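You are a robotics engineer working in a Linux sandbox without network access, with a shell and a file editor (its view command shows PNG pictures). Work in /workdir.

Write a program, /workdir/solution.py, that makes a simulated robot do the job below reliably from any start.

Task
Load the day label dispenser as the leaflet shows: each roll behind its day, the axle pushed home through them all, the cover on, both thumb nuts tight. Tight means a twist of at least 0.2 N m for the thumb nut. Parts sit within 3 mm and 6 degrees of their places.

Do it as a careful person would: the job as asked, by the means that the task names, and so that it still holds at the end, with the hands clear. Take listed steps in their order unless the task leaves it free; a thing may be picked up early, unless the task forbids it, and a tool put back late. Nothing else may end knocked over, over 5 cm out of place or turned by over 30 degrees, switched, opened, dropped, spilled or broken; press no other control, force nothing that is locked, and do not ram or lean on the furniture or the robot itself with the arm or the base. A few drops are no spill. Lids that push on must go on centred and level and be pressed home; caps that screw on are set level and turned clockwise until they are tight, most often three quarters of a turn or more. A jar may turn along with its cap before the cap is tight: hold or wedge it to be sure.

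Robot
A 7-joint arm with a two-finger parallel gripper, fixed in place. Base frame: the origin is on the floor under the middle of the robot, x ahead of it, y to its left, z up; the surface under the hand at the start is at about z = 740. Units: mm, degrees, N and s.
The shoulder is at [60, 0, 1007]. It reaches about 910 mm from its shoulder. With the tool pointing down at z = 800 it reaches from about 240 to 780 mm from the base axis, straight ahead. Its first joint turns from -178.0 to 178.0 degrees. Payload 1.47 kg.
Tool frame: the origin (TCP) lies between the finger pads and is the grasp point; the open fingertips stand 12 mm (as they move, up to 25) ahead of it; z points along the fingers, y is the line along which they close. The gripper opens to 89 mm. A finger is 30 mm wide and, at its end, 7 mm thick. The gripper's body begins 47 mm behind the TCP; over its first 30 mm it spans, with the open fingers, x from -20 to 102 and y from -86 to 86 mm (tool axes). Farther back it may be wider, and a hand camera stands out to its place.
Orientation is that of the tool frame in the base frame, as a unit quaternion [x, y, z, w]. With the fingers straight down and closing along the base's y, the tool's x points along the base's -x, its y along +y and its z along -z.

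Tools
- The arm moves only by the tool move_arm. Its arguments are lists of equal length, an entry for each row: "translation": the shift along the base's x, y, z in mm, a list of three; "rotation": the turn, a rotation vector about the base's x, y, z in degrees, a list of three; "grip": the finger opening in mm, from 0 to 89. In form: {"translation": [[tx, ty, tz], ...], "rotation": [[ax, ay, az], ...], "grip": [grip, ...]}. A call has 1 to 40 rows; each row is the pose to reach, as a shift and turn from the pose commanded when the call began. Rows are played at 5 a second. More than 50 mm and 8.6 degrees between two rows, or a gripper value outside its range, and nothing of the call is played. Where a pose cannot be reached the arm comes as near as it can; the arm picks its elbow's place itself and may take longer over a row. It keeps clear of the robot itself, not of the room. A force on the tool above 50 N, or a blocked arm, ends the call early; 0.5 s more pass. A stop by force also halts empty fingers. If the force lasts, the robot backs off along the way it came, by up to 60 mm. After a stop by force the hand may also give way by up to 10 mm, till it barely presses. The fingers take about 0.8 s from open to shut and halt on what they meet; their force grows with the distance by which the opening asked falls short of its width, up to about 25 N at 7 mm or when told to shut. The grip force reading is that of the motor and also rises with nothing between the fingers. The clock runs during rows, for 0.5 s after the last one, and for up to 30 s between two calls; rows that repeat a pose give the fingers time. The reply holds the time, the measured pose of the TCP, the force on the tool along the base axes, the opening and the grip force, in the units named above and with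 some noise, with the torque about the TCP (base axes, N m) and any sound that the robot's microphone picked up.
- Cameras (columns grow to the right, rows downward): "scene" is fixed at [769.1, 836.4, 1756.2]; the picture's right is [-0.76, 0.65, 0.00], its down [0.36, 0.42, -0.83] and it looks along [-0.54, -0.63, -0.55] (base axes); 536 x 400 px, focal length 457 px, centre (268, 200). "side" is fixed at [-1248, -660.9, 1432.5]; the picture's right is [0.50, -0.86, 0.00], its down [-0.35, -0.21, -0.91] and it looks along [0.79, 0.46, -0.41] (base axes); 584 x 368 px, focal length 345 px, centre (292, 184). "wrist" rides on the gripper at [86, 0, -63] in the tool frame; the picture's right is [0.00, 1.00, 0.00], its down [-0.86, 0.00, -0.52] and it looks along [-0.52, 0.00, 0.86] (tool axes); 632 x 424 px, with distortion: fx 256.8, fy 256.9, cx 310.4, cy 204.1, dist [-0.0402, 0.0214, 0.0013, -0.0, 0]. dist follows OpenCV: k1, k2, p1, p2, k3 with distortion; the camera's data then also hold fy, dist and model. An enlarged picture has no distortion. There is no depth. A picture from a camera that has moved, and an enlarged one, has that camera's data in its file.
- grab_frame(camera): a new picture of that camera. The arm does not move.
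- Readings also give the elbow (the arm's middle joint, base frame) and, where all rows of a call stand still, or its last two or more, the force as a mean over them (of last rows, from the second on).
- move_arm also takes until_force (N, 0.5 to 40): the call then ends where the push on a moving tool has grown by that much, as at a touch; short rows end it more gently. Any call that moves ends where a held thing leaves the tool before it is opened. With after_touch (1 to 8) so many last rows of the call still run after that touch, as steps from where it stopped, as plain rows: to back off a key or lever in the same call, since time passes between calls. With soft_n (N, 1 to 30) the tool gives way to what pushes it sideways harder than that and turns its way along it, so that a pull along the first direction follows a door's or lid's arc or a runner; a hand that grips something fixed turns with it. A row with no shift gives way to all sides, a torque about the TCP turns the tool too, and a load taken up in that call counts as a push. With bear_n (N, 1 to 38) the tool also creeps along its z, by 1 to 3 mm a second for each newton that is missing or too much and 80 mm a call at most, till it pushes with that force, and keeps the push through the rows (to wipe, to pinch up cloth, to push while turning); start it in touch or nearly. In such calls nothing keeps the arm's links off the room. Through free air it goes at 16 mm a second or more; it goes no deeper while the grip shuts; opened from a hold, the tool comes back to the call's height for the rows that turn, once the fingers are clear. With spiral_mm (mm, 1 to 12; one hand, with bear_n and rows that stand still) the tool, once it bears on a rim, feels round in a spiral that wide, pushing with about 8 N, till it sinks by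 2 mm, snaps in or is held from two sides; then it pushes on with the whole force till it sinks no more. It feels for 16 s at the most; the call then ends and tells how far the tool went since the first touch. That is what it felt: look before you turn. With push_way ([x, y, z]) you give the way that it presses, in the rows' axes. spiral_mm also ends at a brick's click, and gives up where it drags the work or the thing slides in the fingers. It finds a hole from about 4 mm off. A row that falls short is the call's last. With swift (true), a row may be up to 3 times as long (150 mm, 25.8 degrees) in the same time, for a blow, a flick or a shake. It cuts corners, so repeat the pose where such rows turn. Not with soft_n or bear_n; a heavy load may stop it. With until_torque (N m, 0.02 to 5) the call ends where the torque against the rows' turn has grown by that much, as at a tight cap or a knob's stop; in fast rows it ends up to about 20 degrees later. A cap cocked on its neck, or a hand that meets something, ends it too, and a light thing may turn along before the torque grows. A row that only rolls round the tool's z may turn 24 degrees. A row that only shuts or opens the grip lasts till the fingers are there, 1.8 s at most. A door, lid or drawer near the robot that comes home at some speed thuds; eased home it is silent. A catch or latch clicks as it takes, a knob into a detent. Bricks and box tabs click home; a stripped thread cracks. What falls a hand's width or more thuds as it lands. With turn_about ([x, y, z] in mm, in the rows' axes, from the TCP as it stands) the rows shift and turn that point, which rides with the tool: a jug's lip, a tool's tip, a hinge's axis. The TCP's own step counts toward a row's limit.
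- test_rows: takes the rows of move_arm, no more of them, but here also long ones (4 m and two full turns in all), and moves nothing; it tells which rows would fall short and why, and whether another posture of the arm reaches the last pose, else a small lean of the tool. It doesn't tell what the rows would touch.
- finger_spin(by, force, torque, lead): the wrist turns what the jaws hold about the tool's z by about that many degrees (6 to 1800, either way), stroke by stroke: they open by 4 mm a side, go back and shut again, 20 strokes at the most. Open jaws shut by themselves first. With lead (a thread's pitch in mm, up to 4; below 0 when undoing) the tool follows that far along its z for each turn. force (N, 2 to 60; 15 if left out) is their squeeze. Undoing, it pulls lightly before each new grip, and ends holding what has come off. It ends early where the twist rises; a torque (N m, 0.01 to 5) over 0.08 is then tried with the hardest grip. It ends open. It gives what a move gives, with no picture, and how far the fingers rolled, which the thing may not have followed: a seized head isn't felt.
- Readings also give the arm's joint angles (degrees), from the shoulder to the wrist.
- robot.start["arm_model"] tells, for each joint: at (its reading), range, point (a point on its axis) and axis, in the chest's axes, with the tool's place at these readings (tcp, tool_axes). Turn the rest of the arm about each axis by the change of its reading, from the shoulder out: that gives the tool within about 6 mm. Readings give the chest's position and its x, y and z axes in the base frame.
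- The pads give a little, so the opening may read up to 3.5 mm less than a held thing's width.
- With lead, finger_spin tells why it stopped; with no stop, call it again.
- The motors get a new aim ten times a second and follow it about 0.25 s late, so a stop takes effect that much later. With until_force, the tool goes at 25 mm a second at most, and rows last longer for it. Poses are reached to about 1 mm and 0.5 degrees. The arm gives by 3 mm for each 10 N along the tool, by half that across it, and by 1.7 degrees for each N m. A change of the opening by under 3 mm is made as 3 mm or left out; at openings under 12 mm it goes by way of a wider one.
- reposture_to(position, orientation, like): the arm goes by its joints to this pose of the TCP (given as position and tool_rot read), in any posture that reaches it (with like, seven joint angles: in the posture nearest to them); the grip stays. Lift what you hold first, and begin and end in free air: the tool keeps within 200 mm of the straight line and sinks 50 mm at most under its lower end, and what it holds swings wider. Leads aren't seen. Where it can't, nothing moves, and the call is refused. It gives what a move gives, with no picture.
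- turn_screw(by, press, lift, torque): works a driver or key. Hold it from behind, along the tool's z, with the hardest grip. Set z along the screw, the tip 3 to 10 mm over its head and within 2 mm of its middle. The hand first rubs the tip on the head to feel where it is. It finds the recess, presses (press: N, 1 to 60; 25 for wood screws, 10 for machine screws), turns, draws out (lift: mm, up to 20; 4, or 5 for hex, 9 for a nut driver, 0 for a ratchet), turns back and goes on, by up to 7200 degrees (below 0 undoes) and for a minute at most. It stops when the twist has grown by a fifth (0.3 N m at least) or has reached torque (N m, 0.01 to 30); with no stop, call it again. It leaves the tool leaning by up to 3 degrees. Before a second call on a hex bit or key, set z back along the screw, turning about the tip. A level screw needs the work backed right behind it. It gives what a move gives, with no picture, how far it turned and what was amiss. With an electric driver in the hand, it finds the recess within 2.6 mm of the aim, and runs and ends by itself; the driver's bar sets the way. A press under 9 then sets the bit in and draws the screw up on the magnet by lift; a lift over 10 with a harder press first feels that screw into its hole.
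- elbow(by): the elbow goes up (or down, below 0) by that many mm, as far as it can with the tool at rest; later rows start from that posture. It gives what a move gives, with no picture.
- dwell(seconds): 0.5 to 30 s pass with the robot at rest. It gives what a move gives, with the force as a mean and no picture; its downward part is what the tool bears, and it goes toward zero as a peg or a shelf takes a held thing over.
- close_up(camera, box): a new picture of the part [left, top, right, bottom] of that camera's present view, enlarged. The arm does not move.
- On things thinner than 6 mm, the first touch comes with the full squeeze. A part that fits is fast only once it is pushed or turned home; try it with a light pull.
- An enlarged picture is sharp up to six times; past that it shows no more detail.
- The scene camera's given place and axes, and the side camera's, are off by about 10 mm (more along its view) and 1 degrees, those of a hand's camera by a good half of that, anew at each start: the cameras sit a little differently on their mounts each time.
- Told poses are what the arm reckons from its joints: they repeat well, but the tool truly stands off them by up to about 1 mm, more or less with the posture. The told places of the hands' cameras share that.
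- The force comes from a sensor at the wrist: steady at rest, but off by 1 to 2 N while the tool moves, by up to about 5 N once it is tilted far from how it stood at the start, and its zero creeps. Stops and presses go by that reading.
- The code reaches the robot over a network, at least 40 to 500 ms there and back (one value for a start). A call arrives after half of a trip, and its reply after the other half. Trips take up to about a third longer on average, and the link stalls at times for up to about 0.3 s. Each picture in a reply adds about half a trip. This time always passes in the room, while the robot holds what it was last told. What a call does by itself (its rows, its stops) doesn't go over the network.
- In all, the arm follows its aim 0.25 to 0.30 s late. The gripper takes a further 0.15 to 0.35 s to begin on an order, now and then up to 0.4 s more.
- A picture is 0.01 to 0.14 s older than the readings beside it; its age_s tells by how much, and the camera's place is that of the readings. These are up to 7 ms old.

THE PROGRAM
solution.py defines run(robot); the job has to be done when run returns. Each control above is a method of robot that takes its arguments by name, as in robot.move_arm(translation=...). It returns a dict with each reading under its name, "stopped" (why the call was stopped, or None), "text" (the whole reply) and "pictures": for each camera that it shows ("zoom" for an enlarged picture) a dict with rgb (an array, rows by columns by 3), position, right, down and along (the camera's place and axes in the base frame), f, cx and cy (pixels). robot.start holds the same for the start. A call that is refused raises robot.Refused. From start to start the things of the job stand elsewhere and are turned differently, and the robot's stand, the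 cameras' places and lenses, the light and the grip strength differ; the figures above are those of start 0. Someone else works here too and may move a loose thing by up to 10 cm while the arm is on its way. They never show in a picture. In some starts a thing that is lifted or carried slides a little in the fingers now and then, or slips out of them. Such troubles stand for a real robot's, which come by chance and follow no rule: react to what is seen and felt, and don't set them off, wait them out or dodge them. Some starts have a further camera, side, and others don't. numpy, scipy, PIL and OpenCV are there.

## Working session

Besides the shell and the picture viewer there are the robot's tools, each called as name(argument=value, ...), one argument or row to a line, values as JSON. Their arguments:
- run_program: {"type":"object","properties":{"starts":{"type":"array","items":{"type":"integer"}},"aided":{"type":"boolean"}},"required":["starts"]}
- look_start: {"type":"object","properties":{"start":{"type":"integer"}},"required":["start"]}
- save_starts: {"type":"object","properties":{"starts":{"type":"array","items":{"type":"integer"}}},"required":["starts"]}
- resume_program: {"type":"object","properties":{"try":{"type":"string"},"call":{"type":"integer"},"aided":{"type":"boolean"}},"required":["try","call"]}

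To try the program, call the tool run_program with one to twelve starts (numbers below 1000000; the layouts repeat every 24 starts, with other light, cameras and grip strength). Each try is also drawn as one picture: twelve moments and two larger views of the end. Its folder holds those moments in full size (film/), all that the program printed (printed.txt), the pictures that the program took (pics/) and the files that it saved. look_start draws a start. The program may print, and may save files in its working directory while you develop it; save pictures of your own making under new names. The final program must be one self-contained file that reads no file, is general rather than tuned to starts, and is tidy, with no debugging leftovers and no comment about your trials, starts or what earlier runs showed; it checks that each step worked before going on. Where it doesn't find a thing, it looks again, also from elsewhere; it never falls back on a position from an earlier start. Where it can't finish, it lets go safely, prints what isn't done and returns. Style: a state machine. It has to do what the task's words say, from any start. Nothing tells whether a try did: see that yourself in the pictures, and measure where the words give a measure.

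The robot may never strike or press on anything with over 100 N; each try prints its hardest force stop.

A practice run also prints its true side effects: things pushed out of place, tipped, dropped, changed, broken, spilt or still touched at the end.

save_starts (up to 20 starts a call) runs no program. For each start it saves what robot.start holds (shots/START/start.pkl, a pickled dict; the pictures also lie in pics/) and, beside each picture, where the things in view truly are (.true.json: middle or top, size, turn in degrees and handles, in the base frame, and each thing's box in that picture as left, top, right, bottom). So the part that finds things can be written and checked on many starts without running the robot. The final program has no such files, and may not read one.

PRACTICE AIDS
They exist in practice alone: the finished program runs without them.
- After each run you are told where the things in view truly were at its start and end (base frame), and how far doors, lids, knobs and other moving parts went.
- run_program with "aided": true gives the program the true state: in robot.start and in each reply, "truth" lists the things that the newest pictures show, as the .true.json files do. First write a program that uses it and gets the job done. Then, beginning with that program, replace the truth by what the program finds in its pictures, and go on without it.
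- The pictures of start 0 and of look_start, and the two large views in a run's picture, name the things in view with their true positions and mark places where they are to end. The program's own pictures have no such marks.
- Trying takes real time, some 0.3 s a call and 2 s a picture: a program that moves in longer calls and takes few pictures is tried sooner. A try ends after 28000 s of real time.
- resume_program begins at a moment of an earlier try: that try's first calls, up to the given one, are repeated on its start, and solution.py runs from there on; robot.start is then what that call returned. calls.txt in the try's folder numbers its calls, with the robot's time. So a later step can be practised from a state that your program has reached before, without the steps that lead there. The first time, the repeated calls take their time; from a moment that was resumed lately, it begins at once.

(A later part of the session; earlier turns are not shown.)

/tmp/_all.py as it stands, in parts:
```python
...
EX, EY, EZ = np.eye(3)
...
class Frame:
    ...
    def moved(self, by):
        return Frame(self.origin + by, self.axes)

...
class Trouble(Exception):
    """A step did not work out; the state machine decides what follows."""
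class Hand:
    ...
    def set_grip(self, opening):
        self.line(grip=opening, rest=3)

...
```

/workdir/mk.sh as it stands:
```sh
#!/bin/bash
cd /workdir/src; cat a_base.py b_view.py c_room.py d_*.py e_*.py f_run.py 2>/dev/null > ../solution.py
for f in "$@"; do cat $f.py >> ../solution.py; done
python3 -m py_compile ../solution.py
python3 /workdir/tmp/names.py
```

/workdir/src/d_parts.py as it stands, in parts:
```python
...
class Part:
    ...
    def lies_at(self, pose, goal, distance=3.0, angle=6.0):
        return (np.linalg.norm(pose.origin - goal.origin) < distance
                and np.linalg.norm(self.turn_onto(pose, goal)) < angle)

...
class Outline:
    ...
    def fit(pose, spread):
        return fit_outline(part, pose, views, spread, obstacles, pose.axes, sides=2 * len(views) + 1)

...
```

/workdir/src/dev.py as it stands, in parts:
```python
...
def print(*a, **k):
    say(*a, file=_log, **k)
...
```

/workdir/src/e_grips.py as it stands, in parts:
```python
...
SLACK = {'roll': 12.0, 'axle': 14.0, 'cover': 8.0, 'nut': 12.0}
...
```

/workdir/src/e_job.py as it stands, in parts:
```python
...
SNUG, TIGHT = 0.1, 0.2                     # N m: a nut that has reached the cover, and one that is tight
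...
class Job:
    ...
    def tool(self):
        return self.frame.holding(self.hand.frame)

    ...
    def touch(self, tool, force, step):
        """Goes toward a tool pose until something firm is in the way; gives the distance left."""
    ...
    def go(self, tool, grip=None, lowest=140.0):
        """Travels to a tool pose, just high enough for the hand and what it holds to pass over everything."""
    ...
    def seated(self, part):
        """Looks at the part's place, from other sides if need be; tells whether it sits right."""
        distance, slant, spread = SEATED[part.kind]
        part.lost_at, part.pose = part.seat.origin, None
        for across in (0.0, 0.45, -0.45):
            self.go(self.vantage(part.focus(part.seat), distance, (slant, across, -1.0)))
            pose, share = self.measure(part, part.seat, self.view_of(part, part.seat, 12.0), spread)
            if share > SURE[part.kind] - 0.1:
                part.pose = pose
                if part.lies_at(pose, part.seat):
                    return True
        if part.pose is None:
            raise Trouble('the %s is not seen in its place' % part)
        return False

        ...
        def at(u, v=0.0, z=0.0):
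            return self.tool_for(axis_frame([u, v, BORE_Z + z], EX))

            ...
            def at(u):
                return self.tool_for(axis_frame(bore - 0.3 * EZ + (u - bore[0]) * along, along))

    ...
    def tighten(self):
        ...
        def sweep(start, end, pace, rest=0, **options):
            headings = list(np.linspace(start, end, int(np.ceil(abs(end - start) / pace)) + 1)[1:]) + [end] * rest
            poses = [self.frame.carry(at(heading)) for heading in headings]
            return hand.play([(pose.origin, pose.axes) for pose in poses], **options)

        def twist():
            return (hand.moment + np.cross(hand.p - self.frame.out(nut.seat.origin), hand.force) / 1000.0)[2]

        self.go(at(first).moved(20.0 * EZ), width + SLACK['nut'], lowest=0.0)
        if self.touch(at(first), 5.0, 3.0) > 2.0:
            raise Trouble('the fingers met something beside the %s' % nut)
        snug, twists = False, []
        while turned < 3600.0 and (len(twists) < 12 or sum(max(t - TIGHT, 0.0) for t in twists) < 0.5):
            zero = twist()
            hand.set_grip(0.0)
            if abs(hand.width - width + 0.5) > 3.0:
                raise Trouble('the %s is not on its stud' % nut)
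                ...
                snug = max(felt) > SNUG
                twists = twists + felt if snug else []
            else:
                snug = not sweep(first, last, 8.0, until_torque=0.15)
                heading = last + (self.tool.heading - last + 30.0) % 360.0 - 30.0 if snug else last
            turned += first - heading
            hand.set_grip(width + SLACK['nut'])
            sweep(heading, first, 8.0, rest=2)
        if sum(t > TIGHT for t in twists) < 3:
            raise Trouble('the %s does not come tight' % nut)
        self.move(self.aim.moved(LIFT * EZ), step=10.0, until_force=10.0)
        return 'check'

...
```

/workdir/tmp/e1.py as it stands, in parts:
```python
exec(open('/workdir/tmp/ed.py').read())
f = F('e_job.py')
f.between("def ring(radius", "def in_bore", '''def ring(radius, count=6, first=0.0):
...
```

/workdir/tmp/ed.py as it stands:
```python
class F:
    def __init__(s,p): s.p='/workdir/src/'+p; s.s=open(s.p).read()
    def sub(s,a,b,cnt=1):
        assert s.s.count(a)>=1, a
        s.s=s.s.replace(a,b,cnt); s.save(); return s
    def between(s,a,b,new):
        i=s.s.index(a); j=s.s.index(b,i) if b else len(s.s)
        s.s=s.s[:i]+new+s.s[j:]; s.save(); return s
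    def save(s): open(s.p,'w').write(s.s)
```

```bash
cd /workdir && sed -n '/STATE take axle/,/STATE push_axle/p' runs/058_start110/log.txt | grep -v "TRUE .*\(roll\|nut\|cover\|leaflet\|sleeve\|ring\)" | cut -c1-190 | awk 'NR<=200' | grep -v SWIVEL | cut -c1-170
```

```text
STATE take axle t=342
   [169 t=350.2] 34  p=[-47.  208.5  99.5] F=[-0.6 -0.3 -1. ] M=[ 0.03 -0.13  0.07] w=39.6 gf=0.1 j=[22, 53, 15, 65, -40, 46, -107]   
  MEASURE w0170 axle q 1.02 [ 66.3 178.2   9.5] moved [ 1.5 -1.5  1.2] [-0.   0.   0.1] h 161.6 z -1.3 err [-2.6  0.7  1.8] true yaw -19.0 tilt 1
   [171 t=352.6] 4  p=[-28.6 195.9  84.3] F=[-0.3 -0.  -0.6] M=[ 0.02 -0.08  0.03] w=23.7 gf=0.1 j=[15, 59, 22, 60, -32, 46, -116]   
   [172 t=356.1] 14 {'until_force': 5.0} p=[-10.6 199.8  32.2] F=[-0.3 -0.1 -0.8] M=[-0.01 -0.09  0.01] w=23.7 gf=0.1 j=[17, 69, 21, 48, -32, 47, -119]   
   [173 t=358.0] 4  p=[-10.4 199.9  32.7] F=[-0.3 -0.2 -0.7] M=[ 0.04 -0.07  0.04] w=9.7 gf=26.0 j=[17, 69, 21, 48, -32, 47, -119]   
   [174 t=361.0] 6 {'until_force': 15.0} p=[-10.2 199.7  92.7] F=[-0.2 -0.3 -0.9] M=[ 0.02 -0.07  0.03] w=0.0 gf=21.0 j=[17, 64, 22, 48, -31, 52, -120] stopped in row 6: 
TROUBLE take axle the axle has left the fingers
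   TRUE axle rod [ 64.9 188.4   7.7] yaw -19.0 tilt 39 [729.0, 767.0] pitch 1.6 
Setback: the axle has left the fingers.
STATE recover axle t=361
   [176 t=362.4] 3  p=[-10.1 199.7  92.5] F=[-0.3 -0.3 -0.8] M=[ 0.02 -0.09  0.04] w=0.0 gf=21.9 j=[17, 64, 22, 47, -31, 52, -120]   
   [177 t=365.5] 8 {'until_force': 10.0} p=[-10.7 199.9 152.5] F=[-0.4  0.  -0.7] M=[-0.   -0.07  0.02] w=0.0 gf=21.2 j=[18, 61, 23, 43, -29, 59, -122]   
   [178 t=366.8] elbow {'by': 300.0} p=[-10.2 199.5 153. ] F=[-0.3  0.  -0.6] M=[-0.01 -0.07  0.03] w=0.0 gf=21.6 j=[24, 60, 7, 43, -14, 57, -127]  {'out of reach, approa
STATE choose axle t=367
STATE inspect axle t=367
  MEASURE w0180 blue roll q 0.81 [93.7 -1.9 46. ] moved [ 0.7 -1.9 -0. ] [ 0.  0. -0.] h -0.0 z -0.0 err [-1.1  0.6  0.3] true yaw 90.0 tilt 90
  MEASURE w0182 yellow roll q 1.00 [62.7  1.2 46.1] moved [0.7 1.2 0.1] [ 0.  -0.1 -0.1] h -0.1 z 0.1 err [-1.1  0.8  0.4] true yaw -90.0 tilt 90
  MEASURE w0184 red roll q 0.89 [31.4  1.2 46.2] moved [0.4 1.2 0.2] [ 0.   0.2 -0. ] h -0.0 z -0.2 err [-0.4  0.7  0.5] true yaw -90.0 tilt 90
  MEASURE w0186 brown roll q 0.92 [ 1.2  1.1 46. ] moved [ 1.2  1.1 -0. ] [ 0.   0.1 -0.1] h -0.1 z -0.1 err [-0.6  0.6  0.3] true yaw -90.0 tilt 90
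  MEASURE w0188 green roll q 0.99 [-30.8   1.3  46.1] moved [0.2 1.3 0.1] [ 0. -0.  0.] h 0.0 z 0.0 err [-0.6  0.8  0.4] true yaw -90.0 tilt 90
  MEASURE w0190 orange roll q 0.97 [-62.1   1.5  46.1] moved [-0.1  1.5  0.1] [ 0.  -0.1  0. ] h 0.0 z 0.1 err [-0.8  1.   0.4] true yaw -90.0 tilt 90
  MEASURE w0192 black roll q 0.86 [-92.4   1.3  46. ] moved [0.6 1.3 0. ] [-0.   0.4  0.1] h 0.1 z -0.4 err [-1.2  0.8  0.4] true yaw -90.0 tilt 90
STATE choose black roll t=385
CHECKPOINT survey 193 386.1
STATE survey axle t=386
  MEASURE w0196 axle q 1.06 [ 64.3 188.3   8.2] moved [-1.2  0.7 -0. ] [-0.   0.   0.3] h 161.8 z -1.3 err [-0.5 -0.2  0.5] true yaw -19.0 tilt 40
  MEASURE w0197 cover q 0.87 [ -58.1 -135.9   14.8] moved [ 1.4 -0.6 -0.2] [-0.1  1.8 -0.9] h -0.9 z -1.8 err [-2.8  0.6  2.1] true yaw 177.0 tilt 5
  MEASURE w0198 MON nut q 1.00 [-231.  110.    8.] moved [-1.6 -0.3  0. ] [-0.  0.  0.] h 32.1 z 90.0 err [-0.8  0.4  0.4] true yaw -178.0 tilt 0
  MEASURE w0201 SUN nut q 0.99 [-282.5  142.     8. ] moved [0.3 0.7 0. ] [-0. -0.  0.] h 121.8 z 90.0 err [-0.4  0.3  0.4] true yaw 168.0 tilt 0
STATE search axle t=395
   [202 t=400.6] 22  p=[ 48.  182.7 121.5] F=[-1.2  0.1 -1.5] M=[-0.04 -0.28  0.05] w=88.8 gf=0.1 j=[33, 65, -12, 48, -30, 35, 84]   
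   [204 t=404.4] 14  p=[ 69.9 117.6 138.1] F=[-0.8  0.3 -1.3] M=[-0.   -0.18 -0.03] w=88.8 gf=0.1 j=[7, 61, 19, 54, -17, 31, 30]   
   [206 t=407.4] 10  p=[ 52.1 176.5 126.6] F=[-1.1 -0.3 -1.6] M=[-0.03 -0.25  0.06] w=88.8 gf=0.0 j=[28, 66, -3, 43, -33, 41, 47]   
   [208 t=408.6] elbow {'by': 300.0} p=[ 52.1 176.6 126.7] F=[-1.2 -0.1 -1.5] M=[-0.05 -0.27  0.05] w=88.8 gf=0.1 j=[28, 66, -3, 43, -33, 41, 47]  {'out of reach, approac
  EXAMINE [203, 205, 207] axle q 1.33 [ 64.  189.1   8.5] h 162 tilt 91 err [-0.9  0.6  0.8] true yaw -19.0 tilt 40 0.3s
STATE choose axle t=409
   [209 t=409.8] 1  p=[ 52.1 176.6 126.6] F=[-1.2 -0.2 -1.4] M=[-0.02 -0.26  0.07] w=88.8 gf=0.1 j=[28, 66, -3, 43, -33, 41, 47]   
CHECKPOINT take 209 409.8
STATE take axle t=410
   [210 t=418.1] 35  p=[-47.4 217.5 100.1] F=[-0.7 -0.  -1.1] M=[-0.   -0.14  0.05] w=40.0 gf=0.1 j=[18, 56, 25, 62, -49, 51, -103]   
  MEASURE w0211 axle q 1.08 [ 64.8 189.1   9. ] moved [0.8 0.  0.5] [-0.  0.  0.] h 161.6 z -1.3 err [-0.1  0.7  1.3] true yaw -19.0 tilt 40
   [212 t=420.4] 4  p=[-38.  216.3  82.8] F=[-0.5 -0.2 -1.1] M=[-0.01 -0.13  0.05] w=23.9 gf=0.1 j=[18, 60, 24, 59, -49, 50, -105]   
   [213 t=423.9] 14 {'until_force': 5.0} p=[-14.  213.4  33.5] F=[-0.8 -0.4 -0.9] M=[ 0.03 -0.16  0.06] w=23.9 gf=0.0 j=[20, 70, 23, 47, -48, 50, -108]   
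   [214 t=426.0] 4  p=[-13.9 213.3  33.3] F=[-0.7 -0.3 -0.9] M=[ 0.02 -0.16  0.07] w=9.7 gf=25.3 j=[20, 70, 23, 47, -48, 50, -108]   
   [215 t=429.1] 6 {'until_force': 15.0} p=[-14.8 213.2  92.8] F=[-0.7 -0.3 -1.8] M=[ 0.01 -0.12  0.04] w=9.7 gf=26.3 j=[20, 65, 24, 48, -46, 54, -110]   
Setback: the axle needs a better grip.
STATE set_aside axle t=429
   [216 t=431.8] 10  p=[-143.4  170.1   91.7] F=[-0.4 -0.3 -1.9] M=[-0.   -0.11  0.01] w=9.2 gf=26.2 j=[7, 36, 27, 100, -54, 34, -110]   
   [217 t=433.8] 10 {'until_force': 3.0} p=[-143.4  171.    55.4] F=[-0.7  0.1 -0.8] M=[-0.01 -0.14  0.04] w=0.0 gf=21.0 j=[9, 39, 24, 100, -58, 31, -106] stopped in row 
TROUBLE set_aside axle the axle has left the fingers
   TRUE axle rod [-62.1 172.5   7.7] yaw -1.0 tilt 69 [731.0, 766.0] pitch 1.5 
Setback: the axle has left the fingers.
STATE recover axle t=434
   [219 t=435.3] 3  p=[-143.6  171.4   55.2] F=[-0.6 -0.2 -1. ] M=[ 0.01 -0.15  0.05] w=0.0 gf=20.8 j=[9, 39, 24, 100, -58, 31, -106]   
   [220 t=438.4] 8 {'until_force': 10.0} p=[-143.3  171.1  115.8] F=[-0.6 -0.3 -1. ] M=[ 0.01 -0.14  0.05] w=0.0 gf=20.7 j=[6, 33, 29, 100, -51, 36, -112]   
   [221 t=439.5] elbow {'by': 300.0} p=[-143.4  170.8  115.4] F=[-0.8 -0.2 -1. ] M=[ 0.01 -0.15  0.05] w=0.0 gf=21.6 j=[13, 31, 20, 101, -44, 33, -116]  {'out of reach, a
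STATE choose axle t=440
STATE inspect axle t=440
  MEASURE w0223 blue roll q 0.82 [93.6 -2.  46. ] moved [ 0.6 -2.   0. ] [-0.   0.1  0. ] h 0.0 z -0.1 err [-1.2  0.6  0.3] true yaw 90.0 tilt 90
  MEASURE w0225 yellow roll q 1.00 [62.8  1.4 46.1] moved [0.8 1.4 0.1] [ 0.  -0.1 -0. ] h -0.0 z 0.1 err [-1.   0.9  0.4] true yaw -90.0 tilt 90
  MEASURE w0227 red roll q 0.88 [31.4  1.4 46.2] moved [0.4 1.4 0.2] [-0.   0.2  0. ] h 0.0 z -0.2 err [-0.3  0.9  0.5] true yaw -90.0 tilt 90
  MEASURE w0229 brown roll q 0.90 [ 0.8  1.4 46. ] moved [ 0.8  1.4 -0. ] [ 0.   0.1 -0.1] h -0.1 z -0.1 err [-0.9  1.   0.3] true yaw -90.0 tilt 90
  MEASURE w0231 green roll q 1.00 [-30.9   1.2  46.1] moved [0.1 1.2 0.1] [ 0. -0.  0.] h 0.0 z 0.0 err [-0.7  0.7  0.4] true yaw -90.0 tilt 90
  MEASURE w0233 orange roll q 0.96 [-62.    1.5  46.1] moved [-0.   1.5  0.1] [ 0.  -0.1 -0. ] h -0.0 z 0.1 err [-0.8  1.   0.4] true yaw -90.0 tilt 90
  MEASURE w0235 black roll q 0.84 [-92.4   1.4  46.1] moved [0.6 1.4 0.1] [-0.   0.4  0.1] h 0.1 z -0.4 err [-1.2  0.9  0.4] true yaw -90.0 tilt 90
STATE choose black roll t=459
CHECKPOINT survey 236 459.9
STATE survey axle t=460
  MEASURE w0239 axle q 1.23 [-62.6 173.    8.2] moved [-0.6  1.2 -0. ] [ 0.  -0.  -0.5] h 179.0 z -1.3 err [-0.5  0.5  0.5] true yaw -1.0 tilt 69
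  MEASURE w0240 cover q 1.00 [ -56.1 -136.4   14.2] moved [ 2.6 -1.5 -0.8] [-0.   4.1 -2.5] h -2.5 z -4.1 err [-0.8  0.1  1.5] true yaw 177.0 tilt 5
  MEASURE w0241 MON nut q 0.98 [-282.1  142.3    8. ] moved [-1.9 -0.2  0. ] [ 0.  0. -0.] h -6.9 z 90.0 err [0.1 0.6 0.4] true yaw 168.0 tilt 0
  MEASURE w0242 SUN nut q 1.00 [-231.   110.1    8. ] moved [-1.4 -0.7  0. ] [-0.  0.  0.] h 4.6 z 90.0 err [-0.8  0.5  0.4] true yaw -178.0 tilt 0
STATE search axle t=463
   [243 t=470.4] 19  p=[  7.9 129.9 150.7] F=[ 0.1  0.1 -0.8] M=[-0.03 -0.05  0.02] w=88.3 gf=0.0 j=[6, 57, 26, 52, -19, 54, -101]   
   [245 t=475.7] 22  p=[  7.4  81.6 125.9] F=[-0.   0.9 -1.2] M=[-0.04 -0.06 -0.03] w=88.3 gf=0.1 j=[-5, 58, 27, 60, 11, 50, -42]   
   [247 t=480.3] 18  p=[-24.6 188.1 144.6] F=[-0.5 -0.4 -0.8] M=[ 0.01 -0.09  0.05] w=88.3 gf=0.0 j=[33, 59, -7, 45, -11, 60, 28]   
   [249 t=481.5] elbow {'by': 300.0} p=[-24.6 188.1 144.7] F=[-0.6 -0.4 -0.8] M=[ 0.02 -0.1   0.06] w=88.3 gf=0.2 j=[33, 59, -7, 45, -11, 60, 28]  {'out of reach, approac
  EXAMINE [244, 246, 248] axle q 1.46 [-62.8 173.    7.3] h 179 tilt 92 err [-0.6  0.5 -0.4] true yaw -1.0 tilt 69 0.4s
STATE choose axle t=482
   [250 t=482.8] 1  p=[-24.6 188.1 144.7] F=[-0.5 -0.4 -0.9] M=[ 0.01 -0.1   0.05] w=88.3 gf=0.1 j=[33, 59, -7, 45, -11, 60, 28]   
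CHECKPOINT take 250 482.8
STATE take axle t=483
   [251 t=491.4] 35  p=[-29.3 172.2 103. ] F=[ 0.1 -0.1 -1.1] M=[ 0.03 -0.06  0.04] w=40.0 gf=0.0 j=[15, 57, 21, 57, -32, 53, -137]   
  MEASURE w0252 axle q 1.06 [-62.3 173.3   7.2] moved [ 0.5  0.4 -0.1] [-0.  0.  0.] h 179.0 z -2.0 err [-0.2  0.8 -0.5] true yaw -1.0 tilt 69
   [253 t=493.3] 4  p=[-23.1 172.1  83.5] F=[-0.2 -0.1 -0.8] M=[-0.01 -0.06  0.04] w=23.9 gf=0.1 j=[16, 60, 21, 55, -33, 53, -137]   
   [254 t=496.8] 14 {'until_force': 5.0} p=[ -5.6 172.3  31.4] F=[-0.2  0.  -0.7] M=[-0.02 -0.04  0.03] w=23.9 gf=0.1 j=[17, 71, 20, 44, -33, 52, -139]   
   [255 t=498.9] 4  p=[ -5.5 172.2  31.6] F=[-0.2 -0.1 -0.5] M=[-0.01 -0.04  0.08] w=9.9 gf=25.8 j=[17, 71, 20, 44, -33, 52, -139]   
   [256 t=502.0] 6 {'until_force': 15.0} p=[ -5.7 172.9  92.1] F=[-0.3 -0.3 -2. ] M=[-0.   -0.1   0.04] w=9.9 gf=26.2 j=[17, 66, 21, 43, -31, 58, -141]   
STATE fit_axle axle t=502
   [257 t=510.7] 40  p=[-323.9   -0.   108.1] F=[ 0.7  0.3 -1.6] M=[-0.08  0.17  0.05] w=9.9 gf=26.1 j=[12, 10, 6, 122, 4, 61, 15]   
   [258 t=511.8] 2  p=[-324.    -0.1  108.2] F=[ 0.6  0.3 -1.7] M=[-0.09  0.13  0.05] w=9.9 gf=25.9 j=[12, 10, 6, 122, 4, 61, 15]   
   [259 t=513.5] 5  p=[-323.4    0.1   68.2] F=[ 0.5  0.2 -1.6] M=[-0.06  0.12  0.04] w=9.9 gf=25.4 j=[12, 15, 6, 124, 4, 55, 15]   
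   [260 t=514.4] 1  p=[-323.3    0.1   68.4] F=[ 0.5  0.3 -1.6] M=[-0.07  0.11  0.04] w=9.9 gf=25.7 j=[12, 15, 6, 124, 4, 55, 15]   
   [261 t=517.5] 18 {'until_force': 3.0} p=[-309.9   -0.3   67.9] F=[ 0.2  0.2 -1.7] M=[-0.08  0.15  0.02] w=9.9 gf=25.4 j=[12, 17, 5, 121, 3, 56, 15] stopped in row 12: 
   [262 t=518.8] 13 {'until_force': 3.0} p=[-309.9   -0.3   68. ] F=[ 0.2  0.4 -1.7] M=[-0.06  0.16  0.06] w=9.9 gf=25.8 j=[12, 17, 5, 121, 3, 56, 15] stopped in row 3: T
   [263 t=520.3] 4  p=[-324.2   -0.1   68.3] F=[ 0.4 -0.  -1.8] M=[-0.04  0.13  0.02] w=9.9 gf=26.1 j=[12, 15, 6, 124, 4, 55, 15]   
   [264 t=521.2] 1  p=[-324.3   -0.2   71. ] F=[ 0.7  0.2 -1.6] M=[-0.05  0.15  0.03] w=9.9 gf=26.1 j=[12, 14, 6, 124, 4, 56, 15]   
   [265 t=524.2] 18 {'until_force': 3.0} p=[-310.    -0.3   70.9] F=[-0.1  0.3 -1.7] M=[-0.07  0.13  0.04] w=9.9 gf=25.9 j=[12, 16, 5, 121, 3, 57, 15] stopped in row 12: 
   [266 t=525.5] 13 {'until_force': 3.0} p=[-310.    -0.2   70.9] F=[ 0.3  0.4 -1.8] M=[-0.09  0.16  0.03] w=9.9 gf=25.5 j=[12, 16, 5, 121, 3, 57, 15] stopped in row 3: T
   [267 t=527.0] 4  p=[-323.8    0.2   71.1] F=[ 0.5  0.4 -1.7] M=[-0.08  0.14  0.05] w=9.9 gf=26.2 j=[12, 14, 6, 124, 4, 56, 15]   
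   [268 t=528.1] 2  p=[-323.8   -0.4   65.8] F=[ 0.7  0.2 -1.7] M=[-0.05  0.15  0.05] w=9.9 gf=26.0 j=[12, 15, 6, 124, 4, 55, 15]   
   [269 t=531.2] 18 {'until_force': 3.0} p=[-309.9   -0.4   65.3] F=[ 0.4  0.3 -1.6] M=[-0.07  0.14  0.03] w=9.9 gf=25.9 j=[12, 17, 5, 121, 3, 56, 15] stopped in row 12: 
   [270 t=532.5] 13 {'until_force': 3.0} p=[-309.9   -0.3   64.8] F=[ 0.3  0.2 -1.7] M=[-0.07  0.15  0.03] w=9.9 gf=25.9 j=[12, 17, 5, 121, 3, 56, 15] stopped in row 3: T
   [271 t=534.0] 4  p=[-324.2   -0.2   65.6] F=[ 0.5  0.1 -1.6] M=[-0.04  0.12  0.03] w=9.9 gf=26.4 j=[12, 15, 6, 124, 4, 55, 15]   
   [272 t=535.2] 3  p=[-324.4   -0.5   74.1] F=[ 0.7  0.4 -1.9] M=[-0.09  0.16  0.04] w=9.9 gf=25.9 j=[12, 14, 6, 124, 4, 56, 15]   
   [273 t=538.4] 18 {'until_force': 3.0} p=[-310.    -0.4   74.5] F=[-0.2  0.3 -1.4] M=[-0.09  0.11  0.02] w=9.9 gf=25.7 j=[12, 16, 5, 121, 3, 57, 15] stopped in row 13: 
   [274 t=539.8] 13 {'until_force': 3.0} p=[-310.1   -0.2   74. ] F=[ 0.2  0.3 -1.6] M=[-0.09  0.16  0.03] w=9.9 gf=26.2 j=[12, 16, 5, 121, 3, 57, 15] stopped in row 4: T
   [275 t=541.3] 4  p=[-323.3    0.3   74.4] F=[ 0.5  0.4 -1.8] M=[-0.09  0.14  0.03] w=9.9 gf=25.8 j=[12, 14, 6, 124, 4, 56, 15]   
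   [276 t=542.7] 4  p=[-323.5    0.1   62. ] F=[ 0.5  0.3 -1.7] M=[-0.08  0.14  0.05] w=9.9 gf=25.6 j=[12, 15, 6, 124, 4, 54, 15]   
   [277 t=545.8] 18 {'until_force': 3.0} p=[-310.    -0.6   62.5] F=[ 0.   0.4 -1.6] M=[-0.1   0.11  0.03] w=9.9 gf=26.0 j=[12, 17, 5, 121, 3, 55, 15] stopped in row 12: 
   [278 t=547.2] 13 {'until_force': 3.0} p=[-310.2    0.    62.1] F=[ 0.4  0.2 -1.5] M=[-0.07  0.12  0.04] w=9.9 gf=25.8 j=[12, 17, 5, 121, 3, 55, 15] stopped in row 4: T
   [279 t=548.6] 4  p=[-323.2    0.4   62.2] F=[ 0.7  0.2 -1.8] M=[-0.06  0.16  0.03] w=9.9 gf=25.7 j=[12, 15, 6, 124, 4, 54, 15]   
   [280 t=549.9] 3  p=[-323.4    3.2   68.3] F=[ 0.6  0.4 -1.8] M=[-0.07  0.13  0.04] w=9.9 gf=26.0 j=[12, 15, 6, 124, 4, 55, 15]   
   [281 t=552.9] 18 {'until_force': 3.0} p=[-310.2    2.4   68. ] F=[ 0.3  0.2 -1.7] M=[-0.07  0.15  0.04] w=9.9 gf=26.2 j=[12, 17, 5, 121, 3, 56, 15] stopped in row 12: 
   [282 t=554.2] 13 {'until_force': 3.0} p=[-310.4    2.9   68.5] F=[-0.1  0.2 -1.4] M=[-0.08  0.13  0.02] w=9.9 gf=25.9 j=[12, 17, 6, 121, 3, 56, 15] stopped in row 3: T
   [283 t=555.7] 4  p=[-322.9    3.3   68.8] F=[ 0.5  0.2 -1.7] M=[-0.06  0.14  0.04] w=9.9 gf=25.7 j=[12, 15, 6, 124, 4, 55, 15]   
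   [284 t=557.0] 3  p=[-322.9   -3.1   68.6] F=[ 0.6  0.3 -1.8] M=[-0.07  0.14  0.04] w=9.9 gf=25.5 j=[12, 15, 5, 124, 4, 55, 15]   
   [285 t=560.0] 18 {'until_force': 3.0} p=[-310.2   -3.1   67.7] F=[ 0.3  0.3 -1.6] M=[-0.08  0.14  0.04] w=9.9 gf=26.3 j=[11, 17, 5, 121, 3, 56, 14] stopped in row 12: 
   [286 t=561.4] 13 {'until_force': 3.0} p=[-310.3   -3.3   68. ] F=[ 0.3  0.3 -1.7] M=[-0.08  0.14  0.04] w=9.9 gf=26.2 j=[11, 17, 5, 121, 3, 56, 14] stopped in row 4: T
   [287 t=562.9] 4  p=[-323.4   -2.8   68. ] F=[ 0.6  0.3 -1.7] M=[-0.08  0.15  0.04] w=9.9 gf=26.1 j=[12, 15, 6, 124, 4, 55, 15]   
   [288 t=564.3] 4  p=[-323.    -0.    77.1] F=[ 0.6  0.2 -1.7] M=[-0.06  0.14  0.03] w=9.9 gf=25.9 j=[12, 14, 6, 124, 4, 57, 15]   
   [289 t=567.4] 18 {'until_force': 3.0} p=[-310.1    0.    77.3] F=[ 0.   0.1 -1.5] M=[-0.07  0.13  0.  ] w=9.9 gf=25.6 j=[11, 16, 5, 121, 3, 58, 15] stopped in row 12: 
   [290 t=568.7] 13 {'until_force': 3.0} p=[-310.1   -0.2   77.2] F=[ 0.3  0.4 -1.7] M=[-0.08  0.16  0.04] w=9.9 gf=25.7 j=[11, 16, 5, 121, 3, 58, 15] stopped in row 3: T
   [291 t=570.2] 4  p=[-324.4    0.3   77.2] F=[ 0.6  0.3 -1.6] M=[-0.08  0.13  0.04] w=9.9 gf=25.8 j=[12, 13, 6, 124, 4, 56, 15]   
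   [292 t=572.1] 6  p=[-324.    -0.4   58.6] F=[ 0.5  0.2 -1.5] M=[-0.07  0.13  0.04] w=9.9 gf=26.1 j=[12, 16, 6, 124, 4, 54, 15]   
   [293 t=575.1] 18 {'until_force': 3.0} p=[-310.2   -0.2   58.9] F=[ 0.3  0.3 -1.5] M=[-0.07  0.14  0.06] w=9.9 gf=25.8 j=[12, 18, 5, 121, 3, 55, 15] stopped in row 12: 
   [294 t=576.5] 13 {'until_force': 3.0} p=[-310.2   -0.4   59. ] F=[ 0.1  0.3 -1.6] M=[-0.07  0.15  0.06] w=9.9 gf=26.2 j=[12, 18, 5, 122, 3, 55, 15] stopped in row 4: T
   [295 t=578.0] 4  p=[-323.8   -0.    59.5] F=[ 0.9  0.3 -1.8] M=[-0.07  0.19  0.04] w=9.9 gf=26.4 j=[12, 16, 6, 124, 4, 54, 15]   
   [296 t=580.0] 7  p=[-323.4   -0.2   80.5] F=[ 0.5  0.3 -1.8] M=[-0.08  0.14  0.04] w=9.9 gf=26.2 j=[12, 13, 6, 124, 4, 57, 15]   
   [297 t=583.1] 18 {'until_force': 3.0} p=[-310.3   -0.5   80. ] F=[ 0.5  0.3 -1.7] M=[-0.07  0.14  0.04] w=9.9 gf=26.1 j=[11, 15, 5, 121, 3, 58, 15] stopped in row 12: 
   [298 t=584.4] 13 {'until_force': 3.0} p=[-310.3   -0.2   80. ] F=[ 0.2  0.1 -1.5] M=[-0.06  0.14  0.  ] w=9.9 gf=26.1 j=[11, 15, 5, 121, 3, 58, 15] stopped in row 3: T
   [299 t=585.8] 4  p=[-323.3    0.2   80.1] F=[ 0.6  0.2 -1.7] M=[-0.05  0.15  0.04] w=9.9 gf=25.6 j=[12, 13, 6, 124, 4, 57, 15]   
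   [300 t=588.1] 8  p=[-323.7   -0.2   56.4] F=[ 0.7  0.1 -1.6] M=[-0.05  0.15  0.04] w=9.9 gf=25.4 j=[12, 16, 6, 125, 3, 53, 15]   
   [301 t=591.2] 18 {'until_force': 3.0} p=[-310.2   -0.6   56. ] F=[ 0.1  0.2 -1.6] M=[-0.08  0.16  0.02] w=9.9 gf=25.7 j=[11, 18, 5, 122, 3, 54, 15] stopped in row 12: 
   [302 t=592.5] 13 {'until_force': 3.0} p=[-310.1   -0.1   55.6] F=[ 0.   0.2 -1.7] M=[-0.07  0.18  0.01] w=9.9 gf=25.8 j=[12, 18, 5, 122, 3, 54, 15] stopped in row 3: T
   [303 t=594.0] 4  p=[-323.8    0.5   56.4] F=[ 0.5 -0.  -1.6] M=[-0.03  0.12  0.04] w=9.9 gf=26.0 j=[12, 16, 6, 125, 3, 53, 15]   
TROUBLE fit_axle axle the axle did not find the bore
   TRUE axle rod [-267.2    0.6   26.7] yaw 180.0 tilt 62 [735.0, 798.0] pitch 7.4 
Setback: the axle did not find the bore.
STATE recover axle t=594
   [305 t=595.4] 3  p=[-323.5    0.3   56.4] F=[ 0.5 -0.  -1.6] M=[-0.03  0.13  0.04] w=9.9 gf=25.6 j=[12, 16, 6, 124, 3, 53, 15]   
   [306 t=598.5] 8 {'until_force': 10.0} p=[-323.8   -0.4  116.3] F=[ 0.6 -0.  -1.7] M=[-0.03  0.15  0.03] w=9.9 gf=25.7 j=[11, 9, 6, 122, 4, 63, 15]   
   [307 t=599.5] elbow {'by': 300.0} p=[-323.8   -0.4  116.3] F=[ 0.7  0.1 -1.7] M=[-0.04  0.15  0.04] w=9.9 gf=25.7 j=[11, 9, 6, 122, 4, 63, 15]  {'out of reach, approac
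STATE set_aside axle t=600
   [308 t=608.4] 40  p=[ -6.  171.9  90.6] F=[-0.4 -0.3 -2.2] M=[-0.   -0.12  0.04] w=9.9 gf=26.1 j=[17, 65, 21, 45, -32, 57, -140]   
   [309 t=609.5] 2  p=[ -5.9 172.2  91.2] F=[-0.3 -0.3 -2.1] M=[-0.   -0.1   0.04] w=9.9 gf=26.0 j=[17, 65, 21, 45, -32, 57, -140]   
   [310 t=612.1] 10 {'until_force': 3.0} p=[ -6.3 171.9  43.3] F=[-0.5 -0.4 -1.2] M=[0.   0.05 0.06] w=9.9 gf=25.6 j=[17, 69, 20, 45, -33, 53, -140]   
   [311 t=615.0] 11 {'until_force': 3.0} p=[ -6.4 172.1  31.9] F=[ 0.3 -0.1 -0.3] M=[ 0.03 -0.04  0.01] w=9.9 gf=26.0 j=[17, 70, 20, 45, -33, 52, -139] stopped in row 11:
   [312 t=616.4] 5 {'until_force': 3.0} p=[ -6.5 172.1  31.9] F=[-0.2 -0.4  0.1] M=[ 0.03 -0.03  0.09] w=9.9 gf=25.6 j=[17, 70, 20, 45, -33, 52, -139] stopped in row 4: T
   [313 t=618.3] 4  p=[ -6.5 172.1  31.9] F=[-0.2 -0.3 -0.4] M=[ 0.01 -0.04  0.04] w=24.4 gf=0.0 j=[17, 70, 20, 45, -33, 52, -139]   
   [314 t=621.4] 6 {'until_force': 10.0} p=[ -6.4 172.9  92.2] F=[-0.3 -0.3 -0.7] M=[ 0.01 -0.06  0.04] w=24.4 gf=0.0 j=[17, 65, 21, 44, -31, 57, -141]   
   [315 t=622.3] 1  p=[ -6.2 172.6  91.8] F=[-0.3 -0.4 -0.7] M=[ 0.02 -0.04  0.04] w=24.4 gf=0.1 j=[17, 65, 21, 44, -32, 57, -141]   
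CHECKPOINT take 315 622.3
STATE take axle t=622
   [316 t=624.3] 6  p=[-29.  172.4 102.8] F=[-0.1 -0.2 -1. ] M=[ 0.01 -0.04  0.04] w=40.5 gf=0.0 j=[15, 57, 21, 58, -32, 53, -137]   
  MEASURE w0317 axle q 1.12 [-62.6 173.3   6.7] moved [-0.3 -0.  -0.5] [ 0. -0. -0.] h 179.0 z -2.0 err [ 0.5  0.8 -1. ] true yaw -1.0 tilt 56
   [318 t=626.1] 4  p=[-23.1 171.8  82.8] F=[-0.1 -0.2 -0.6] M=[-0.01 -0.05  0.03] w=24.4 gf=0.1 j=[15, 60, 20, 55, -32, 52, -137]   
   [319 t=629.6] 14 {'until_force': 5.0} p=[ -6.1 171.9  30.5] F=[-0.4 -0.4 -0.9] M=[ 0.01 -0.08  0.04] w=24.4 gf=0.1 j=[17, 70, 19, 45, -32, 52, -139]   
   [320 t=631.7] 4  p=[ -6.  172.   30.5] F=[-0.4 -0.4 -0.3] M=[ 0.01 -0.15  0.03] w=9.7 gf=26.0 j=[17, 70, 19, 45, -33, 51, -139]   
   [321 t=634.8] 6 {'until_force': 15.0} p=[ -6.3 172.7  91.4] F=[-0.1 -0.3 -2.3] M=[-0.   -0.08  0.04] w=9.7 gf=26.4 j=[17, 65, 20, 44, -31, 57, -141]   
STATE fit_axle axle t=635
   [322 t=643.5] 40  p=[-323.9   -0.   107.5] F=[ 0.5 -0.1 -1.8] M=[-0.02  0.15  0.02] w=9.7 gf=25.5 j=[12, 10, 5, 122, 4, 61, 15]   
   [323 t=644.6] 2  p=[-323.4   -0.4  107.8] F=[ 0.7  0.2 -1.6] M=[-0.07  0.15  0.03] w=9.7 gf=25.6 j=[12, 10, 5, 122, 4, 62, 15]   
   [324 t=646.3] 5  p=[-323.8   -0.2   67.9] F=[ 0.6 -0.1 -1.6] M=[-0.01  0.14  0.02] w=9.7 gf=26.4 j=[12, 15, 5, 124, 4, 55, 15]   
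   [325 t=647.2] 1  p=[-323.8   -0.2   68. ] F=[ 0.7  0.  -1.5] M=[-0.03  0.14  0.02] w=9.7 gf=26.4 j=[12, 15, 5, 124, 4, 55, 15]   
   [326 t=651.5] 18 {'until_force': 3.0} p=[-297.6   -0.4   67.6] F=[ 0.6  0.1 -1.7] M=[-0.05  0.16  0.03] w=9.7 gf=26.3 j=[12, 19, 5, 118, 3, 57, 14]   
   [327 t=652.4] 1 {'until_force': 10.0} p=[-297.7   -0.3   67.8] F=[ 0.8  0.1 -1.6] M=[-0.03  0.18  0.03] w=9.7 gf=26.1 j=[12, 19, 5, 118, 3, 57, 14]   
   [328 t=659.3] 31 {'until_force': 6.0} p=[-144.6   -0.1   68.3] F=[ 0.6  0.1 -1.6] M=[-0.05  0.14  0.03] w=9.7 gf=25.8 j=[10, 45, 3, 74, 1, 75, 12]   
   [329 t=661.1] 4  p=[-144.7    0.2   68.2] F=[ 0.6  0.1 -0.4] M=[-0.05  0.1   0.03] w=23.2 gf=0.0 j=[10, 45, 3, 74, 1, 75, 12]   
   [330 t=664.2] 6 {'until_force': 10.0} p=[-145.    -0.1  128.4] F=[ 0.6  0.1 -0.1] M=[-0.05  0.11  0.03] w=23.2 gf=0.0 j=[10, 42, 3, 71, 1, 82, 13]   
   [331 t=665.1] 1  p=[-145.2   -0.1  128. ] F=[ 0.7  0.2 -0.2] M=[-0.06  0.12  0.03] w=23.2 gf=0.1 j=[10, 42, 3, 71, 1, 82, 13]   
CHECKPOINT push_axle 331 665.1
STATE push_axle axle t=665
```

```bash
cd /workdir && python3 - <<'E'
exec(open('/workdir/tmp/ed.py').read())
F('e_job.py').between("        self.go(at(first).moved(20.0 * EZ), width + SLACK['nut'], lowest=0.0)","        if sum(t > TIGHT for t in twists) < 3:",'''        def twists_along(headings, pace):
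            readings = [twist()]
            for start, end in zip(headings, headings[1:]):
                if not sweep(start, end, pace):
                    raise Trouble('the hand was stopped at the %s' % nut)
                readings.append(twist())
            return np.array(readings)

        self.go(at(last).moved(20.0 * EZ), width + SLACK['nut'], lowest=0.0)
        if self.touch(at(last), 5.0, 3.0) > 2.0:
            raise Trouble('the fingers met something beside the %s' % nut)
        stroke = np.linspace(last, first, 13)       # the sensor's zero changes along it, so it is read with open fingers
        idle = np.polynomial.Polynomial.fit(stroke, twists_along(stroke, 8.0), 3)
        snug, twists = False, []
        while turned < 3600.0 and (len(twists) < 12 or sum(max(t - TIGHT, 0.0) for t in twists) < 0.5):
            creep = twist() - idle(first)
            hand.set_grip(0.0)
            if abs(hand.width - width + 0.5) > 3.0:
                raise Trouble('the %s is not on its stud' % nut)
            if snug:
                headings = np.arange(first, max(last, first - 140.0) - 1.0, -10.0)
                felt, heading = (twists_along(headings, 3.5) - idle(headings) - creep)[1:], headings[-1]
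                snug = felt.max() > SNUG
                twists = twists + list(felt) if snug else []
            else:
                snug = not sweep(first, last, 8.0, until_torque=0.15 + float(idle(stroke).max() - idle(first)))
                heading = last + (self.tool.heading - last + 30.0) % 360.0 - 30.0 if snug else last
            turned += first - heading
            hand.set_grip(width + SLACK['nut'])
            sweep(heading, first, 8.0, rest=2)
''')
F('e_job.py').sub("                if part.lies_at(pose, part.seat):\n                    return True","                if part.lies_at(pose, part.seat, 2.0 if part.kind == 'nut' else 3.0):\n                    return True")
E
cat >> src/dev.py <<'E'
_fit = np.polynomial.Polynomial.fit
def _pfit(x, y, deg):
    p = _fit(x, y, deg); print('  IDLE', np.round(y, 2), 'res', np.abs(p(x) - y).max().round(3), 'range %.0f' % np.ptp(x)); return p
np.polynomial.Polynomial.fit = staticmethod(_pfit)
E
./mk.sh dev m; grep CHECKPOINT runs/058_start110/log.txt | tail -5;  grep CHECKPOINT runs/055_start20/log.txt | tail -5
```

```text
CHECKPOINT take 364 733.7
CHECKPOINT take 401 793.3
CHECKPOINT tighten 441 856.5
CHECKPOINT take 607 1130.9
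CHECKPOINT tighten 620 1155.2
CHECKPOINT take 196 490.6
CHECKPOINT take 212 531.0
CHECKPOINT tighten 250 603.7
CHECKPOINT take 423 1033.6
CHECKPOINT tighten 435 1061.9
```

resume_program(
  try="058_start110",
  call=441,
  aided=true,
)

```text
start 110: the program ran to its end; ended at 1482 s after 263 calls; force stops 0; side effects: none; picture: runs/059_start110/film.png
truly, at the start (base frame, mm): blue label roll middle [457.0, 179.0, 770.0], turned -90.0 degrees; yellow label roll middle [541.0, 93.0, 770.0], turned -90.0 degrees; red label roll middle [401.0, 179.0, 770.0], turned -90.0 degrees; brown label roll middle [569.0, 179.0, 770.0], turned -90.0 degrees; green label roll middle [429.0, 93.0, 770.0], turned -90.0 degrees; orange label roll middle [513.0, 179.0, 770.0], turned -90.0 degrees; black label roll middle [485.0, 93.0, 770.0], turned -90.0 degrees; axle rod middle [843.0, 323.0, 748.0], turned -19.0 degrees; clear cover middle [719.0, 9.0, 753.0], turned 177.0 degrees; thumb nut middle [544.0, 255.0, 748.0], turned -178.0 degrees; thumb nut middle [492.0, 287.0, 748.0], turned 168.0 degrees
truly, at the end (base frame, mm): blue label roll middle [870.0, 145.0, 786.0], turned 90.0 degrees; yellow label roll middle [839.0, 146.0, 786.0], turned -90.0 degrees; red label roll middle [808.0, 146.0, 786.0], turned -90.0 degrees; brown label roll middle [776.0, 146.0, 786.0], turned -90.0 degrees; green label roll middle [744.0, 146.0, 786.0], turned -90.0 degrees; orange label roll middle [713.0, 146.0, 786.0], turned -90.0 degrees; black label roll middle [683.0, 146.0, 786.0], turned -90.0 degrees; axle rod middle [762.0, 145.0, 785.0], turned 180.0 degrees; clear cover middle [776.0, 145.0, 821.0], turned 180.0 degrees; thumb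 nut middle [658.0, 145.0, 832.0], turned 134.0 degrees; thumb nut middle [892.0, 145.0, 832.0], turned 112.0 degrees; day label leaflet middle [610.0, -149.0, 873.0], turned 179.0 degrees
resume from /workdir/runs/058_start110/c0441.ck 0.10000000000002274
end done calls 701 t 1478.8 []
```

resume_program(
  try="055_start20",
  call=250,
  aided=true,
)

```text
start 20: the program ran to its end; ended at 1346 s after 276 calls; force stops 0; side effects: none; picture: runs/060_start20/film.png
truly, at the start (base frame, mm): blue label roll middle [457.0, 29.0, 770.0], turned -90.0 degrees; yellow label roll middle [541.0, -57.0, 770.0], turned -90.0 degrees; red label roll middle [401.0, 29.0, 770.0], turned -90.0 degrees; brown label roll middle [569.0, 29.0, 770.0], turned -90.0 degrees; green label roll middle [429.0, -57.0, 770.0], turned -90.0 degrees; orange label roll middle [513.0, 29.0, 770.0], turned -90.0 degrees; black label roll middle [485.0, -57.0, 770.0], turned -90.0 degrees; axle rod middle [805.0, 207.0, 750.0], turned -117.0 degrees; clear cover middle [741.0, -99.0, 755.0], turned 174.0 degrees; thumb nut middle [541.0, 146.0, 748.0], turned -178.0 degrees; thumb nut middle [540.0, 94.0, 748.0], turned 175.0 degrees; day label leaflet middle [671.0, -265.0, 873.0], turned 178.0 degrees
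truly, at the end (base frame, mm): blue label roll middle [869.0, -4.0, 786.0], turned -90.0 degrees; yellow label roll middle [838.0, -4.0, 786.0], turned -90.0 degrees; red label roll middle [806.0, -4.0, 786.0], turned -90.0 degrees; brown label roll middle [775.0, -4.0, 786.0], turned -90.0 degrees; green label roll middle [745.0, -4.0, 786.0], turned -90.0 degrees; orange label roll middle [713.0, -4.0, 786.0], turned -90.0 degrees; black label roll middle [683.0, -4.0, 786.0], turned -90.0 degrees; axle rod middle [762.0, -5.0, 785.0], turned 180.0 degrees; clear cover middle [775.0, -5.0, 821.0], turned -180.0 degrees; thumb nut middle [658.0, -5.0, 832.0], turned 132.0 degrees; thumb nut middle [892.0, -5.0, 832.0], turned 130.0 degrees; day label leaflet middle [671.0, -265.0, 873.0], turned 178.0 degrees
resume from /workdir/runs/055_start20/c0250.ck 0.20000000000004547
end done calls 523 t 1341.6 []
```

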